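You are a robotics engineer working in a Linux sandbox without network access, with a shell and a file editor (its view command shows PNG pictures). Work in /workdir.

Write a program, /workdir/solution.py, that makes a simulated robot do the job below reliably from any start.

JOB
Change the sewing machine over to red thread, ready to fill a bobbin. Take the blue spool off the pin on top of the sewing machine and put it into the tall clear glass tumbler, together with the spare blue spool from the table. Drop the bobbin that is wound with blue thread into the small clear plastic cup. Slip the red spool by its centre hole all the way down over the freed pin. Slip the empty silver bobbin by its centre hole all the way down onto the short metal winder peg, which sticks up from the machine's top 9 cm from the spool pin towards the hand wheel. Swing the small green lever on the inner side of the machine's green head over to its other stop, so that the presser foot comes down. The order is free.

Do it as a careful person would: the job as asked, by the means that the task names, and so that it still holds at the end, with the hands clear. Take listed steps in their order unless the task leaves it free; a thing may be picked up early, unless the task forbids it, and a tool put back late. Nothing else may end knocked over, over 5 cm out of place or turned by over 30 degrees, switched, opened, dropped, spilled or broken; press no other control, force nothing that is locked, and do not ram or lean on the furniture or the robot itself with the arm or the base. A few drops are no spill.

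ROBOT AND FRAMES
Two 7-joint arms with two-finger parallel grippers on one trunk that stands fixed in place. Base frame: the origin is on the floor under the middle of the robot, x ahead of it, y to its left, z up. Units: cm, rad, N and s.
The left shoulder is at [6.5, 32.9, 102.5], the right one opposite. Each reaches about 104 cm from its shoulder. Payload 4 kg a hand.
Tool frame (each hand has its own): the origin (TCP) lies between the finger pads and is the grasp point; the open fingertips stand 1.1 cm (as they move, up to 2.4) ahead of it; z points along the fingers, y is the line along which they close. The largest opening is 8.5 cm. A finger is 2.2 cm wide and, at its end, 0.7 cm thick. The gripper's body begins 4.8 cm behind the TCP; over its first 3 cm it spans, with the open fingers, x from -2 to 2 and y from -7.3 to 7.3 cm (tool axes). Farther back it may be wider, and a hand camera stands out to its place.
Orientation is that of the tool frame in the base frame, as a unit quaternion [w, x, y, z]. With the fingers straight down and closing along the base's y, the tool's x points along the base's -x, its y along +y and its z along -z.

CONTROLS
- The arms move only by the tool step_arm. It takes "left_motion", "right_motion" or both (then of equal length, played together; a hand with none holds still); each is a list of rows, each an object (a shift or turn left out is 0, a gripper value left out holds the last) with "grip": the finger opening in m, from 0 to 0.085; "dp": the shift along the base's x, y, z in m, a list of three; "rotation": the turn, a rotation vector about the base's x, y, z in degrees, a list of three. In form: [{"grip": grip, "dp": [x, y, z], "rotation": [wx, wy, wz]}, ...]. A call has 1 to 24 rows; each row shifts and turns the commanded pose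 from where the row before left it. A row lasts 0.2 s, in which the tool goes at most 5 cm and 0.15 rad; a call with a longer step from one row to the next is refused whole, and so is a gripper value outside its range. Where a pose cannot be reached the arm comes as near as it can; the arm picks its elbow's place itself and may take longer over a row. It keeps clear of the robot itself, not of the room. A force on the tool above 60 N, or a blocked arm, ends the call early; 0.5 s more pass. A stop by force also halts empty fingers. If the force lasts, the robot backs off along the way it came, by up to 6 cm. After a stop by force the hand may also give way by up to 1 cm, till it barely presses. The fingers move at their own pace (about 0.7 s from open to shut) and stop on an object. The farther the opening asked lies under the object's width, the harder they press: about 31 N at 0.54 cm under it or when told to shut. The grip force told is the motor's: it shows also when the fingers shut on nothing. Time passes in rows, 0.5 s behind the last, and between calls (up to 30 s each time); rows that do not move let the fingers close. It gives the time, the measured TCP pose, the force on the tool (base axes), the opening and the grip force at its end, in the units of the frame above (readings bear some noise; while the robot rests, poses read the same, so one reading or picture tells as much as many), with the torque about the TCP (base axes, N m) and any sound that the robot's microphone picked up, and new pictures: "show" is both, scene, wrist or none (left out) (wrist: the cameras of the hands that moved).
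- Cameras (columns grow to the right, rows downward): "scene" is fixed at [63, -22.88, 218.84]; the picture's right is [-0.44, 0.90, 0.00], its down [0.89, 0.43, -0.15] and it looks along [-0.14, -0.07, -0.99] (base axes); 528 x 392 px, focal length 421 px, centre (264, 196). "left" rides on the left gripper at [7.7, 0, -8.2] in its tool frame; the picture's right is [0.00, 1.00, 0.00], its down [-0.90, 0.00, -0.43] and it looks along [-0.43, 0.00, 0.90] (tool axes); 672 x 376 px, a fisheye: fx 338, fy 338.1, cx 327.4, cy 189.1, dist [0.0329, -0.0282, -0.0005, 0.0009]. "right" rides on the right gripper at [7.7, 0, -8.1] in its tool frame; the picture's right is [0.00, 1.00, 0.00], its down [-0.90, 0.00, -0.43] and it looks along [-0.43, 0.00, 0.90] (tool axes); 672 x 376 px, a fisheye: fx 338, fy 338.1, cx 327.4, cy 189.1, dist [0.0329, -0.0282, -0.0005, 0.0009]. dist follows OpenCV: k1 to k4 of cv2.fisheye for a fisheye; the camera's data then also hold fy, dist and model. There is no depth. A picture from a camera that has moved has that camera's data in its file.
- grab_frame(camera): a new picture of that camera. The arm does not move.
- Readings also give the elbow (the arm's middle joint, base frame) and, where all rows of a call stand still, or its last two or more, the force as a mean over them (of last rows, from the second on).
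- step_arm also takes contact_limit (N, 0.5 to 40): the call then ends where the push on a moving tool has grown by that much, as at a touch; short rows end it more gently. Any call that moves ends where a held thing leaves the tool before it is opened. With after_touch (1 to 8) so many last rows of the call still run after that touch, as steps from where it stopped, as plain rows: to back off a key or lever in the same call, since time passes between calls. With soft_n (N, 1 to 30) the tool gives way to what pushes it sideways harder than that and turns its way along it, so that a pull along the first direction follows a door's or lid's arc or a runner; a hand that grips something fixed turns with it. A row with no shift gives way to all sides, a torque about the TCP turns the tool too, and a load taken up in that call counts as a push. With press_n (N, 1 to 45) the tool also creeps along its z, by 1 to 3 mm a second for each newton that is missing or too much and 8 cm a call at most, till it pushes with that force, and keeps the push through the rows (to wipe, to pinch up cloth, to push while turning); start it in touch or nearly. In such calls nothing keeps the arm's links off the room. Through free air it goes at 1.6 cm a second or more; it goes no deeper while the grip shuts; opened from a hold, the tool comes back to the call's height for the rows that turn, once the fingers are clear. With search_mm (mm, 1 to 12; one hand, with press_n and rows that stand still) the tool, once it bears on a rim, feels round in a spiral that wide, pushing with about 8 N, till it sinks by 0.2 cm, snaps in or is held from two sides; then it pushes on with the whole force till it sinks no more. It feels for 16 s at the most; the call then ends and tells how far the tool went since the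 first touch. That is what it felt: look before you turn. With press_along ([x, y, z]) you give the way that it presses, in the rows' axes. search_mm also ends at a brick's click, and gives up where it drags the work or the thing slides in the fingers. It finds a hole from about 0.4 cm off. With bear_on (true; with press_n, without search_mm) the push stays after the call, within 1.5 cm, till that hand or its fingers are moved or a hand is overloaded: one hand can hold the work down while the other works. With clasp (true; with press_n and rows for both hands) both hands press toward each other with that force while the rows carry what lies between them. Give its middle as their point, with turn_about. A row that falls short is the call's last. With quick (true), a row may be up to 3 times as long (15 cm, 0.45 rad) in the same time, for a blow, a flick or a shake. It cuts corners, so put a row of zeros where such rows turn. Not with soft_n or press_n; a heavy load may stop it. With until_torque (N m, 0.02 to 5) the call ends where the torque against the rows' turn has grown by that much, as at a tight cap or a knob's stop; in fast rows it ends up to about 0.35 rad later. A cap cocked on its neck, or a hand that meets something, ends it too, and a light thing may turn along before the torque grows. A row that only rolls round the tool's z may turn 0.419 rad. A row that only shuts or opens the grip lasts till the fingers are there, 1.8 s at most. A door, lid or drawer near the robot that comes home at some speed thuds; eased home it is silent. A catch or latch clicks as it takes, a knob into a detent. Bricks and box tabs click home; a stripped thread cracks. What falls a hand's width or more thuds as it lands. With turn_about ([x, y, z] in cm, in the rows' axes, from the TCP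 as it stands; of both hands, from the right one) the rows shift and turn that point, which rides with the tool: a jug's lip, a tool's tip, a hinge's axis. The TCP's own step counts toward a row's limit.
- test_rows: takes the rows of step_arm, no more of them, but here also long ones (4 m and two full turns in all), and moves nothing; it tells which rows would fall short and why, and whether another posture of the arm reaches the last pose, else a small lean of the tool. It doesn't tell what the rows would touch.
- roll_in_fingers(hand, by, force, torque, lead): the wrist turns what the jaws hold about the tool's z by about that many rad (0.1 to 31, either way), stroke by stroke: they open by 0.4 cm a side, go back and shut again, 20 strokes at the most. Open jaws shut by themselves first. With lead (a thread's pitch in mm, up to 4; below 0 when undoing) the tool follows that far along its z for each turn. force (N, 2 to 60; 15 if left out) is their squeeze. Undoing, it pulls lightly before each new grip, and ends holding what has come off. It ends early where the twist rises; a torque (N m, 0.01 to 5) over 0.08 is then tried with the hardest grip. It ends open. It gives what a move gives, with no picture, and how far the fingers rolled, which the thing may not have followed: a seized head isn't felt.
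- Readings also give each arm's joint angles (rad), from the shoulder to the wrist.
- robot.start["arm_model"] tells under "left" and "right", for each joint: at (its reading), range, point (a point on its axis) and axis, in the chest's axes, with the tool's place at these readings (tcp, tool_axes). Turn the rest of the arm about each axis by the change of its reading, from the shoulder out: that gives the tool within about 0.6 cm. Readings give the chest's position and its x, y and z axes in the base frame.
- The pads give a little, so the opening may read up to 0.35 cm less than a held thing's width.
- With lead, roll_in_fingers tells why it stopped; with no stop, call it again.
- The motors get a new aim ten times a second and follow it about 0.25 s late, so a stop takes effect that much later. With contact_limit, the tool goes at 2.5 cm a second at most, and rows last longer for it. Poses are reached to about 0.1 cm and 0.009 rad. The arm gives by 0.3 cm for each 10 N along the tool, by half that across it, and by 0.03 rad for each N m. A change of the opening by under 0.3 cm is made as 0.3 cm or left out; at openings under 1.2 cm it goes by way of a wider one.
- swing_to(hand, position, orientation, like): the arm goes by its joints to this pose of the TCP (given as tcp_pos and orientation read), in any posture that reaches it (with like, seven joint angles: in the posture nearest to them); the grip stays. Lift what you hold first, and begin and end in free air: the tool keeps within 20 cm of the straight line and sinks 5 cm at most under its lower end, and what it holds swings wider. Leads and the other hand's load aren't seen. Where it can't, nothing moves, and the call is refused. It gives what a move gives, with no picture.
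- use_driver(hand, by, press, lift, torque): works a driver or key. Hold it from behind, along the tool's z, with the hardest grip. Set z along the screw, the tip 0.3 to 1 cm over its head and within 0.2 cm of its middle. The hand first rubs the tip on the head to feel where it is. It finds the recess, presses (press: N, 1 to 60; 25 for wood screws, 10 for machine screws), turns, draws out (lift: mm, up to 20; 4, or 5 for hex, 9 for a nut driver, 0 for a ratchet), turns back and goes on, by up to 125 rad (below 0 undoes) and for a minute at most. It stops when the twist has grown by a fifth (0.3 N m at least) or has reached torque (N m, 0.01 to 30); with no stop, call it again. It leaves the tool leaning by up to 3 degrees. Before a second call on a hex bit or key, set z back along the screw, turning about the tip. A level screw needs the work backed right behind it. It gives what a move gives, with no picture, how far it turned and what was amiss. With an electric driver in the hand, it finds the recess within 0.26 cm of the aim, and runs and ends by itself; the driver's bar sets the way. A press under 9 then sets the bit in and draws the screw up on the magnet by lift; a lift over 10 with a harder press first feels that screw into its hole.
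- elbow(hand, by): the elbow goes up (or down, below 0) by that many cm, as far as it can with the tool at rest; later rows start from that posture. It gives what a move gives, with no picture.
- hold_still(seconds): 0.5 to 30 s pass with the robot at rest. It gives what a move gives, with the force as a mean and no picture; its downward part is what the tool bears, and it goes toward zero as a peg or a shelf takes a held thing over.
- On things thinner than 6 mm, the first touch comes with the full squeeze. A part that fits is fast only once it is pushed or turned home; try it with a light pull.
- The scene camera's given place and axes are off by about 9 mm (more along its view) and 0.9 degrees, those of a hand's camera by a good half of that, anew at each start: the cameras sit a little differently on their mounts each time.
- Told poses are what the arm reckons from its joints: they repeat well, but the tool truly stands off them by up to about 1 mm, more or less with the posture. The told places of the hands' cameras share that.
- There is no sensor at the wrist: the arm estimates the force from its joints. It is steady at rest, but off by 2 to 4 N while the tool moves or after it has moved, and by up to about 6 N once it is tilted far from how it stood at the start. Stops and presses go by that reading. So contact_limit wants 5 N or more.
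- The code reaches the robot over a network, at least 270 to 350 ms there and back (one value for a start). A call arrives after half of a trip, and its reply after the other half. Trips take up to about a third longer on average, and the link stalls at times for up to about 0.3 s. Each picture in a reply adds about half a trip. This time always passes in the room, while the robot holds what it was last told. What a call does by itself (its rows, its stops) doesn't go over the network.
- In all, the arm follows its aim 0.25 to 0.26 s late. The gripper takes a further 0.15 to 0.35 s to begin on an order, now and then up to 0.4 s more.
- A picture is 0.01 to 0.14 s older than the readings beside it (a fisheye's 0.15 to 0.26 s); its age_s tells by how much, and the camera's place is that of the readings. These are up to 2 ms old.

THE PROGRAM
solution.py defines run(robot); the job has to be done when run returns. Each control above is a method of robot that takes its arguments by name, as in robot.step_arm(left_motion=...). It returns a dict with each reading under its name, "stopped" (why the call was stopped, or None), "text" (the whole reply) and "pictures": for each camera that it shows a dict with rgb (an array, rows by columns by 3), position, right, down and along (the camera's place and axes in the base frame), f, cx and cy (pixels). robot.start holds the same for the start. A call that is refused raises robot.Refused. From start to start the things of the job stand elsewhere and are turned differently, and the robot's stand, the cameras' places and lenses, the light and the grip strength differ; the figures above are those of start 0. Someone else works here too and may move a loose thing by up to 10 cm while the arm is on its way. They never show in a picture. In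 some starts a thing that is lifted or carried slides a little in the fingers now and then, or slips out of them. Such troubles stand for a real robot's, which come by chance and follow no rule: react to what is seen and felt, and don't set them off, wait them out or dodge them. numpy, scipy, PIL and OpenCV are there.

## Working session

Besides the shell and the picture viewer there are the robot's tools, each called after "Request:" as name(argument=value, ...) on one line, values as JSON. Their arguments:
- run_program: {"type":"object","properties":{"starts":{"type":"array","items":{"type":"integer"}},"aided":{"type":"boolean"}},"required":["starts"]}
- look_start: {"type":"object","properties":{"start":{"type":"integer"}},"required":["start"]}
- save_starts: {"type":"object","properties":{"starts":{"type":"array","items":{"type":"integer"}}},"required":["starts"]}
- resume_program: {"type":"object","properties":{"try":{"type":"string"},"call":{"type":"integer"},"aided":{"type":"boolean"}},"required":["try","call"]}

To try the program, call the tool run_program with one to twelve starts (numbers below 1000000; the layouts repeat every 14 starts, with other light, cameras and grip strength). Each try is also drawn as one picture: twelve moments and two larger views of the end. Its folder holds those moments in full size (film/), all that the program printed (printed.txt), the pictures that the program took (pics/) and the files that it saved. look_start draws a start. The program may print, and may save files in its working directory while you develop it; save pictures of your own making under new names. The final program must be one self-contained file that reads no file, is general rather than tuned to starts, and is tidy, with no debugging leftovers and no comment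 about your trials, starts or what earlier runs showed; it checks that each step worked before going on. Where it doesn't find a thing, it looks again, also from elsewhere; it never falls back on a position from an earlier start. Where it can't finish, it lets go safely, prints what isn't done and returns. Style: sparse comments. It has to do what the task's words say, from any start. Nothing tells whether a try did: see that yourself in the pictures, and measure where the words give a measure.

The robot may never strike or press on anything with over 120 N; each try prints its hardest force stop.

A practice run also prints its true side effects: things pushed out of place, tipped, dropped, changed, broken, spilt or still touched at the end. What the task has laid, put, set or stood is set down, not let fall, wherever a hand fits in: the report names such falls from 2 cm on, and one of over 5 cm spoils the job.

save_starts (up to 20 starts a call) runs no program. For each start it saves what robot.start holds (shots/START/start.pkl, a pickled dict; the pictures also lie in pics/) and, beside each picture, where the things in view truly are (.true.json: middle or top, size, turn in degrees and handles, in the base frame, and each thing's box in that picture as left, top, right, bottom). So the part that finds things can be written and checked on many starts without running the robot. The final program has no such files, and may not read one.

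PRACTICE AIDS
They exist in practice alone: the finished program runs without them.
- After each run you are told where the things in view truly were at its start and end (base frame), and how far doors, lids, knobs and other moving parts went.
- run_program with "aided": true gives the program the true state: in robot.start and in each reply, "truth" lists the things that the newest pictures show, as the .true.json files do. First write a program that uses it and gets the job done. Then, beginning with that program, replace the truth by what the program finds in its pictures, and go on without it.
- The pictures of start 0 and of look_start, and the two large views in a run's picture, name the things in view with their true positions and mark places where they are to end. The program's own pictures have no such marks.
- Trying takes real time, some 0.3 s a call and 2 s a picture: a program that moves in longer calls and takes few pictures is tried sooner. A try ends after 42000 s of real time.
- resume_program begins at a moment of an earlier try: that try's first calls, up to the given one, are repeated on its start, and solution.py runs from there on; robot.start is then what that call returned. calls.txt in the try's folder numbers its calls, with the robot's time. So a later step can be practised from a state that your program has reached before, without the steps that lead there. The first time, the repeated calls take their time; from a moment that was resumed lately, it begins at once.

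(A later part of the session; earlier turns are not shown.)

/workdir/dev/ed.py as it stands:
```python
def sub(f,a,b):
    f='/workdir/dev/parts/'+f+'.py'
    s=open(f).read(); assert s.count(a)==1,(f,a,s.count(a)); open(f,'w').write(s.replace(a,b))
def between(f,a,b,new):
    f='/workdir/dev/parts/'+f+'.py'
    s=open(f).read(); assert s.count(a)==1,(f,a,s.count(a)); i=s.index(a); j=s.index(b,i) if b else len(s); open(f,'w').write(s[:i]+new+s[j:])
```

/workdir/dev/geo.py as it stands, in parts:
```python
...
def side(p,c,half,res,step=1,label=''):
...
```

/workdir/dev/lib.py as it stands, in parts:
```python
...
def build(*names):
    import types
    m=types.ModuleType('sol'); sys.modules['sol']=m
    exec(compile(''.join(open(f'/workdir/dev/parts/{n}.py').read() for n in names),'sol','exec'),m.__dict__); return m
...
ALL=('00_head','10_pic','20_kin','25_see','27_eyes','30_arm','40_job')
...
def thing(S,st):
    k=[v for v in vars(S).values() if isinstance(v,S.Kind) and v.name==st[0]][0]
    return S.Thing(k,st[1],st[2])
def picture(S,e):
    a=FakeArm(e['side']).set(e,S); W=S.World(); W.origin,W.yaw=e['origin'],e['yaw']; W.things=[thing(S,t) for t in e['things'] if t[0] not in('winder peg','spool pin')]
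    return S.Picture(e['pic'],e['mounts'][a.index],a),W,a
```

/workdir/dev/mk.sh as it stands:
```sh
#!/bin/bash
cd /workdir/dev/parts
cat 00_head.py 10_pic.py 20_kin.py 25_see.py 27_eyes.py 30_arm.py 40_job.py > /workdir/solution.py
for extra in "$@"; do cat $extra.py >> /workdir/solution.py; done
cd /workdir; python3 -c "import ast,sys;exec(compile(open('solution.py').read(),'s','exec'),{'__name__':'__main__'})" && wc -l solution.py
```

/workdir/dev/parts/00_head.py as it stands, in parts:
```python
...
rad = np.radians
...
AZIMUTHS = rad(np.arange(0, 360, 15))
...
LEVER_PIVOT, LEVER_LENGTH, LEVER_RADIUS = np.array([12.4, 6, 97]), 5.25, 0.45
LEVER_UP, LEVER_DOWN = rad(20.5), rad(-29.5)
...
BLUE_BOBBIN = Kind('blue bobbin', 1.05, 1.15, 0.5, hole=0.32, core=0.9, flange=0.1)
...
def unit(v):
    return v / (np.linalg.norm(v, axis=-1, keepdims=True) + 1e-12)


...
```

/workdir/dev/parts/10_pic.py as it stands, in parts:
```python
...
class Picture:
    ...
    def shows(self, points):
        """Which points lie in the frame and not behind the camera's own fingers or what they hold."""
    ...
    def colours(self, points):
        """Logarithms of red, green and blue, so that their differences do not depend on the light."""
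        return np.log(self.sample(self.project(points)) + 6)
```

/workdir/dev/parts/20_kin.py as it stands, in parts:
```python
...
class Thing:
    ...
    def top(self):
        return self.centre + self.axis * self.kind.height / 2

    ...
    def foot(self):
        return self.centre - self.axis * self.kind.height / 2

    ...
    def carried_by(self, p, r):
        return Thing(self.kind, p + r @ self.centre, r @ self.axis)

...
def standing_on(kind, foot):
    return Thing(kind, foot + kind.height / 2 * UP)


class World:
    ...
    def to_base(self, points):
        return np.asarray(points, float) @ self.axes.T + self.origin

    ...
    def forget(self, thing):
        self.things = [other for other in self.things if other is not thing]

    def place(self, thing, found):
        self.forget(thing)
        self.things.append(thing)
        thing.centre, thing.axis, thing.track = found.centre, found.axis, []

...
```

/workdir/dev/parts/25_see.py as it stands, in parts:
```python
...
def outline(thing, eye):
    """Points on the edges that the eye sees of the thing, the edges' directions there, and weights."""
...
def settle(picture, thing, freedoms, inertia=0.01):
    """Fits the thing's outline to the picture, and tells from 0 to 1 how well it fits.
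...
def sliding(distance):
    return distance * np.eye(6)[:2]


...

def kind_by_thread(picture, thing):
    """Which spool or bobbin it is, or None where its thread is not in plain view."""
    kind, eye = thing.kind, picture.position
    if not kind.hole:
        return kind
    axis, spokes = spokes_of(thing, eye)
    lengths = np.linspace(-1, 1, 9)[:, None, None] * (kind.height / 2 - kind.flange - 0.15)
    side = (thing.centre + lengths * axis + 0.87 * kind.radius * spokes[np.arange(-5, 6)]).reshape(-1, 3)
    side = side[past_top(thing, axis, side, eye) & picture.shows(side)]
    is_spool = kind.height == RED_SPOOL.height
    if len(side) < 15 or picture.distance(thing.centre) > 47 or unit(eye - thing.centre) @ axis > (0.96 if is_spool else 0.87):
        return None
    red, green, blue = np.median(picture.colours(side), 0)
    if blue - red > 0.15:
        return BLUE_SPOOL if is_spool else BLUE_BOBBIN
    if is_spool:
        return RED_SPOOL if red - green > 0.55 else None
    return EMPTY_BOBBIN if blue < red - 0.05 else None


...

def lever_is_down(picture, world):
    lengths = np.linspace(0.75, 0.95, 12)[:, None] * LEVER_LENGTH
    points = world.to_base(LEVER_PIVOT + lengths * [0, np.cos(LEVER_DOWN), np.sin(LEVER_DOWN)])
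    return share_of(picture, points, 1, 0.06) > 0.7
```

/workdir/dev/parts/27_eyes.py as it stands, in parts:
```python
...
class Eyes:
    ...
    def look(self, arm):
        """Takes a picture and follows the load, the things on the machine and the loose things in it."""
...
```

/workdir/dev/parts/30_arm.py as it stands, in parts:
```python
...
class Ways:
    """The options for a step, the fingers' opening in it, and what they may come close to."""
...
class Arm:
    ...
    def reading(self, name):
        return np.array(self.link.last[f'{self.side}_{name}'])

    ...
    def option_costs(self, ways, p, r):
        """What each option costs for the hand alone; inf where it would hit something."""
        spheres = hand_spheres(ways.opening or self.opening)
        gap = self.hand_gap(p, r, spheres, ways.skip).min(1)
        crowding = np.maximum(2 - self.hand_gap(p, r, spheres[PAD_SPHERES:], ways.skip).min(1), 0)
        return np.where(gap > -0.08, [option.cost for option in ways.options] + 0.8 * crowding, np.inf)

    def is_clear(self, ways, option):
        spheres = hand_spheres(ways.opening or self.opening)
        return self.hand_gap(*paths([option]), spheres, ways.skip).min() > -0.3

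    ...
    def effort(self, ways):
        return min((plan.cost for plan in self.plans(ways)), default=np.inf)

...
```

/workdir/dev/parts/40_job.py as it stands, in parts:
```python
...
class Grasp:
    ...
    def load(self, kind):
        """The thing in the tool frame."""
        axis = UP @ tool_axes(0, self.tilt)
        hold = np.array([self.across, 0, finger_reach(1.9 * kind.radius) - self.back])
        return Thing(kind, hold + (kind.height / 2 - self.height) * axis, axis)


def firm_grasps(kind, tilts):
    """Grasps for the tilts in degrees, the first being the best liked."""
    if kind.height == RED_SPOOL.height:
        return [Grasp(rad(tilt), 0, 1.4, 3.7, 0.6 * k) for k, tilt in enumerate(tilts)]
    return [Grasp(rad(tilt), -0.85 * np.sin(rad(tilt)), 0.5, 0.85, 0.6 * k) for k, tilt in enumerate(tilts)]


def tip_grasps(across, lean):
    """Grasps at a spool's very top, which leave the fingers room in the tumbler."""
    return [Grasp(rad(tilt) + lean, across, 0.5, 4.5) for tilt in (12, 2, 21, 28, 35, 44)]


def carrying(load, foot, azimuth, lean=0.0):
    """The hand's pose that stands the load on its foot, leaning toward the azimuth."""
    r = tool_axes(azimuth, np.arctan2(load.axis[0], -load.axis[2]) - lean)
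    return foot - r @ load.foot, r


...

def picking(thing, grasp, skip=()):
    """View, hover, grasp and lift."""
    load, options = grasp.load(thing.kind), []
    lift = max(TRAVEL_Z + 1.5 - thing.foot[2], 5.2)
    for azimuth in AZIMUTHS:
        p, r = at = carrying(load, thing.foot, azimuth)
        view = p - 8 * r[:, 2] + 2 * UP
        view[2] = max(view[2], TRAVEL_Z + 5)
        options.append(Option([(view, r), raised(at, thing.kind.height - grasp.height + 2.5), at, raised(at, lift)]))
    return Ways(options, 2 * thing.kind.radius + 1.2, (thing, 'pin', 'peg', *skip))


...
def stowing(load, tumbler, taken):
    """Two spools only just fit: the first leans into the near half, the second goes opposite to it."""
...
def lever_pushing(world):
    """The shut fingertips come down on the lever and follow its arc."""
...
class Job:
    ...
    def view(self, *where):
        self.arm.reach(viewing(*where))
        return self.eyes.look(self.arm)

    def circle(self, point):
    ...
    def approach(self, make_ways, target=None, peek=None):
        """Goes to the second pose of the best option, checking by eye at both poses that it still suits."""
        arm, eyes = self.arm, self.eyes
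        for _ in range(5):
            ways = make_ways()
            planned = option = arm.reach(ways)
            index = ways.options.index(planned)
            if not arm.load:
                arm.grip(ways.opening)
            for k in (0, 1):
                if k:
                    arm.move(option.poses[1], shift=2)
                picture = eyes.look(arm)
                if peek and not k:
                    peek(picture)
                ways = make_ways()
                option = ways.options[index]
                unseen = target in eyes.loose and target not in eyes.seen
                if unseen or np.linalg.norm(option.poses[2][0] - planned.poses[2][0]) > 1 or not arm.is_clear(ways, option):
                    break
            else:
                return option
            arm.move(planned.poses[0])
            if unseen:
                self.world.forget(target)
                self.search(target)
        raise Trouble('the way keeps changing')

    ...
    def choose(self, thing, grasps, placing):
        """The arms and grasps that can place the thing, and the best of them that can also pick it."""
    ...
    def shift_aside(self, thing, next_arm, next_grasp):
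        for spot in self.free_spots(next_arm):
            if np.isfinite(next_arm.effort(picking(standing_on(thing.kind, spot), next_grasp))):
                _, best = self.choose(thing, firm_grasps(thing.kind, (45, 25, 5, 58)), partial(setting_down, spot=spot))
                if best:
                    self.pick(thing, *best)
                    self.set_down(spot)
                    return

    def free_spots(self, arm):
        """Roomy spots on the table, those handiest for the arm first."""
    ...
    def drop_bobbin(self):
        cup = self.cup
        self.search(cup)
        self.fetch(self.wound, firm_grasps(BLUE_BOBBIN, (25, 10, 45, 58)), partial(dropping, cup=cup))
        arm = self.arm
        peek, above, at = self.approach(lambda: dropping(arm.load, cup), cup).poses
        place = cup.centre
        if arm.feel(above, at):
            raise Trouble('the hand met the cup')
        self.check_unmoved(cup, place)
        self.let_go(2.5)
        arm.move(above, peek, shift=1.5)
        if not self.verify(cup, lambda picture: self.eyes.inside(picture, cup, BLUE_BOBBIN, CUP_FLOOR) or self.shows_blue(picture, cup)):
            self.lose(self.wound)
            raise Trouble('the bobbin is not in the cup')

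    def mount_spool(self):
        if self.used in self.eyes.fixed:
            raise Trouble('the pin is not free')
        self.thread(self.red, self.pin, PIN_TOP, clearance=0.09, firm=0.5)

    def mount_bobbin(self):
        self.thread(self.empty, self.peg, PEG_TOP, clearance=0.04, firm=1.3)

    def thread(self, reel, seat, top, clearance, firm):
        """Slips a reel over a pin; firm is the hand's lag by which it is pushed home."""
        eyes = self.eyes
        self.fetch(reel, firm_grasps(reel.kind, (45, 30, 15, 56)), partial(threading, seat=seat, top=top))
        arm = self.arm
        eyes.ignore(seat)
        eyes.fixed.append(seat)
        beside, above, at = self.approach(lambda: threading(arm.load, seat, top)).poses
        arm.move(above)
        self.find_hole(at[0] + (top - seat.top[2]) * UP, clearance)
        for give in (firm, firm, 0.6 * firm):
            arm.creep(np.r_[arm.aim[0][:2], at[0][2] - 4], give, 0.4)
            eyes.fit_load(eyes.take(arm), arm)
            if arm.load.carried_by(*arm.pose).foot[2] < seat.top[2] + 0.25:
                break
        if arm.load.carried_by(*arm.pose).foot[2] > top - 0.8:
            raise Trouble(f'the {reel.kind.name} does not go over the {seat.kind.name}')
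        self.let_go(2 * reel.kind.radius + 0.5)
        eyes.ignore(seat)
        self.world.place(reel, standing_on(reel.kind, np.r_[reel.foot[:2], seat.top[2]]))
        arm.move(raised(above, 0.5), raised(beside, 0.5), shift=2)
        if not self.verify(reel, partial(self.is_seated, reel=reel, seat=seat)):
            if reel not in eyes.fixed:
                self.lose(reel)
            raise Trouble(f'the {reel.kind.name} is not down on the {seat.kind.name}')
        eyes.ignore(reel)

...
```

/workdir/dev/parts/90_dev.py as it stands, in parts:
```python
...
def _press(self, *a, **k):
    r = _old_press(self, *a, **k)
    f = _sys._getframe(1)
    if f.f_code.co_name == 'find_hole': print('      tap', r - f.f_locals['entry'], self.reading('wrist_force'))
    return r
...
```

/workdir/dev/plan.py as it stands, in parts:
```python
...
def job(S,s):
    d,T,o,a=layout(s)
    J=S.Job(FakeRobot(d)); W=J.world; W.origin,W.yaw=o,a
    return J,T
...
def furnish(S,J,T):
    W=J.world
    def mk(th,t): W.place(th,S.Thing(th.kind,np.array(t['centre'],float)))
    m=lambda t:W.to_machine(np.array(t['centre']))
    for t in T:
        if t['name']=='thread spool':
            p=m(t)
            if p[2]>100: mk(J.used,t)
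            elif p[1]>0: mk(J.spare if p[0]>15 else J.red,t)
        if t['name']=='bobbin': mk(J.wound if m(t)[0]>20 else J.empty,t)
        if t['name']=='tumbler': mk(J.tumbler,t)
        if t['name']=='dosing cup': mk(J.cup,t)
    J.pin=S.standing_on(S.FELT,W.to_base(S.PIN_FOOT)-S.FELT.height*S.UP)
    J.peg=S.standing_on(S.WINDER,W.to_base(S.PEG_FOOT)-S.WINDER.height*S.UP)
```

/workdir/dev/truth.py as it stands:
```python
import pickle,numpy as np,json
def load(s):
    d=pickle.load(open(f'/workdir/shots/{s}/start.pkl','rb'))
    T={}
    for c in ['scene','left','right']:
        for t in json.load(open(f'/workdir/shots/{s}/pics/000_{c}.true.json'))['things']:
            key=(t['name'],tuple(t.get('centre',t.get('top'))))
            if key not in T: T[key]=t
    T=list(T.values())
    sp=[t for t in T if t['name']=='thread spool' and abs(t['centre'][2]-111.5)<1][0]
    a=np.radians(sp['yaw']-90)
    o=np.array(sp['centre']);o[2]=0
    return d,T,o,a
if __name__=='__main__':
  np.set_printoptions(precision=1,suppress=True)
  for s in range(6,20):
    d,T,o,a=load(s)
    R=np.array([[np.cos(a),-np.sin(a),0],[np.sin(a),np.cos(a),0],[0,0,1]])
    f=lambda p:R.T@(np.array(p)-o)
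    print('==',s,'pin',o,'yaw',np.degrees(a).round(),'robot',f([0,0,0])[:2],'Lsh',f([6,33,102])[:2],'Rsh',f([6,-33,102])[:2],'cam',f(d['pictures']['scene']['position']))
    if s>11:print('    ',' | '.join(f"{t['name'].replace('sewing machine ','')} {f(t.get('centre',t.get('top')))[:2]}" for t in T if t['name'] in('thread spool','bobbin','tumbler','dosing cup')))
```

```bash
cd /workdir/dev && python3 - <<'E'
from ed import *
sub('25_see','''def kind_by_thread(''','''def is_gone(picture, thing):
    """Whether enough of the thing's place is in view to tell that it is not there."""
    shown = picture.shows(outline(thing, picture.position)[0]).mean()
    return shown > 0.18 and settle(picture, thing, sliding(0.25))[1] < thing.kind.least_fit


def kind_by_thread(''')
between('25_see','def lever_is_down',None,'''def lever_is_down(picture, world):
    """Whether the lever's outer part shows green against the bed where it lies at its lower stop."""
    points = LEVER_PIVOT + np.linspace(0.68, 0.84, 9)[:, None] * LEVER_LENGTH * [0, np.cos(LEVER_DOWN), np.sin(LEVER_DOWN)]
    lever, bed = (picture.colours(world.to_base(points - [aside, 0, 0])) @ [-1, 1, 0] for aside in (0, 1.5))
    return np.mean(lever > np.median(bed) + 0.08) > 0.7
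''')
sub('30_arm',"return np.where(gap > -0.08, [option.cost for option in ways.options] + 0.8 * crowding, np.inf)",
 "return np.where(gap > -0.2, [option.cost for option in ways.options] + 0.8 * crowding - 25 * np.minimum(gap, 0), np.inf)")
sub('30_arm',"ways.skip).min() > -0.3","ways.skip).min() > -0.4")
sub('40_job','''    for azimuth in AZIMUTHS:
        p, r = at = carrying(load, thing.foot, azimuth)''','''    for azimuth in rad(np.arange(0, 360, 5)):
        p, r = at = carrying(load, thing.foot, azimuth)''')
sub('40_job',"return Ways(options, 2 * thing.kind.radius + 1.2, (thing, 'pin', 'peg', *skip))","return Ways(options, 2 * thing.kind.radius + 0.95, (thing, 'pin', 'peg'))")
sub('40_job',"def picking(thing, grasp, skip=()):","def picking(thing, grasp):")
sub('40_job',"unseen = target in eyes.loose and target not in eyes.seen","unseen = target in eyes.loose and target not in eyes.seen and is_gone(picture, target)")
sub('40_job',"firm_grasps(thing.kind, (45, 25, 5, 58))","firm_grasps(thing.kind, (45, 25, 35, 15, 5, 58, 51))")
sub('40_job',"firm_grasps(BLUE_BOBBIN, (25, 10, 45, 58))","firm_grasps(BLUE_BOBBIN, (25, 10, 35, 45, 58, 51))")
sub('40_job','''        self.eyes.look(self.arm)
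        if np.linalg.norm(vessel.centre - place) > 1.2:''','''        picture = self.eyes.look(self.arm)
        if np.linalg.norm(vessel.centre - place) > 1.2 or is_gone(picture, vessel):''')
sub('40_job',"clearance=0.09, firm=0.5)","clearance=0.09)")
sub('40_job',"clearance=0.04, firm=1.3)","clearance=0.04)")
sub('40_job','''    def thread(self, reel, seat, top, clearance, firm):
        """Slips a reel over a pin; firm is the hand's lag by which it is pushed home."""''','''    def thread(self, reel, seat, top, clearance):
        """Slips a reel over a pin, and pushes harder while it is not all the way down."""''')
sub('40_job',"for give in (firm, firm, 0.6 * firm):","for give in (0.5, 0.7, 0.7, 0.7):")
sub('40_job',"foot[2] < seat.top[2] + 0.25:","foot[2] < seat.top[2] + 0.15:")
sub('90_dev','''    if f.f_code.co_name == 'find_hole':''','''    if f.f_back.f_code.co_name == 'creep' and f.f_back.f_back.f_back.f_code.co_name == 'thread': print('      push', (self.load.carried_by(*self.pose).foot[2]).round(2), r - self.aim[0], self.reading('wrist_force'))
    if f.f_code.co_name == 'find_hole':''')
E
cat > c4.py <<'E'
from plan import *
from functools import partial
S=build(*ALL)
def trial(J,log=False):
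    W=J.world; out=[]
    def can(th,grasps,placing):
        able,best=J.choose(th,grasps,placing)
        if best: J.arm=best[0]; return f'{best[0].side[0]}{np.degrees(best[1].tilt):.0f}'
        if not able: return 'NOPLACE'
        for spot in J.free_spots(able[0][0]):
            if np.isfinite(able[0][0].effort(S.picking(S.standing_on(th.kind,spot),able[0][1]))):
                b=J.choose(th,S.firm_grasps(th.kind,(45,25,35,15,5,58,51)),partial(S.setting_down,spot=spot))[1]
                if b: return f'shift({b[0].side[0]}{np.degrees(b[1].tilt):.0f}>{able[0][0].side[0]})'
        return 'NOPICK'
    out.append(can(J.spare,S.tip_grasps(-0.65,S.FIRST_LEAN),lambda l:S.stowing(l,J.tumbler,None))); W.forget(J.spare)
    a=J.arm or J.arms[1]; taken=-1.5*S.unit((J.tumbler.centre-a.chain.shoulder)*[1,1,0])
    out.append(can(J.used,S.tip_grasps(0.65,0),lambda l:S.stowing(l,J.tumbler,taken))); W.forget(J.used)
    out.append(can(J.red,S.firm_grasps(S.RED_SPOOL,(45,30,15,56)),partial(S.threading,seat=J.pin,top=S.PIN_TOP))); W.place(J.red,S.standing_on(S.RED_SPOOL,J.pin.top))
    out.append(can(J.empty,S.firm_grasps(S.EMPTY_BOBBIN,(45,30,15,56)),partial(S.threading,seat=J.peg,top=S.PEG_TOP))); W.forget(J.empty)
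    out.append(can(J.wound,S.firm_grasps(S.BLUE_BOBBIN,(25,10,35,45,58,51)),partial(S.dropping,cup=J.cup)))
    out.append(''.join(a.side[0] for a in J.arms if np.isfinite(a.effort(S.lever_pushing(W)))) or 'NOLEVER')
    return out
if __name__=='__main__':
  for s in range(14):
    J,T=job(S,s); furnish(S,J,T); t=time.time()
    print(s,trial(J),f'{time.time()-t:.0f}s',flush=True)
E
python3 c4.py
```

```text
0 ['r36', 'NOPICK', 'r45', 'r45', 'r45', 'lr'] 10s
1 ['r20', 'r35', 'r45', 'r45', 'r51', 'lr'] 4s
2 ['r10', 'r28', 'r45', 'r30', 'r25', 'lr'] 4s
3 ['r10', 'r21', 'r45', 'r45', 'r10', 'r'] 3s
4 ['r10', 'r21', 'r45', 'r45', 'r35', 'lr'] 3s
5 ['r20', 'r28', 'r45', 'r45', 'shift(r15>r)', 'lr'] 4s
6 ['l20', 'l44', 'l45', 'l45', 'l25', 'lr'] 3s
7 ['l10', 'l21', 'l45', 'l45', 'l25', 'l'] 3s
8 ['r10', 'r21', 'r45', 'r30', 'r25', 'r'] 3s
9 ['r20', 'r21', 'r45', 'r30', 'r45', 'lr'] 4s
10 ['l20', 'r35', 'r45', 'r45', 'l58', 'lr'] 4s
11 ['l20', 'l44', 'l45', 'l45', 'l25', 'lr'] 3s
12 ['r20', 'r21', 'r45', 'r45', 'r25', 'lr'] 3s
13 ['l29', 'r44', 'r45', 'r45', 'l45', 'lr'] 3s
```

```bash
cd /workdir/dev && sed -i 's/if p\[2\]>100: mk(J.used,t)/if p[2]>100 and abs(p[1])<1: mk(J.used,t)/' plan.py && ./mk.sh 90_dev && cat > rep.sh <<'E'
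#!/bin/bash
# rep.sh RUN : short report
for d in $(ls -d /workdir/runs/$1_start* | sort -V); do echo "== $(basename $d) $(grep -o 'end t.*' $d/printed.txt) taps $(grep -c ' tap ' $d/printed.txt)"; grep -n "Trouble\|Not done\|MOVED\|STOPPED\|CRASH\|REFUSED\|SOUND\|^lose\|^shift_aside\|Error" $d/printed.txt | cut -c1-200 | head -${2:-14}; done
E
chmod +x rep.sh
```

```text
1719 solution.py
```

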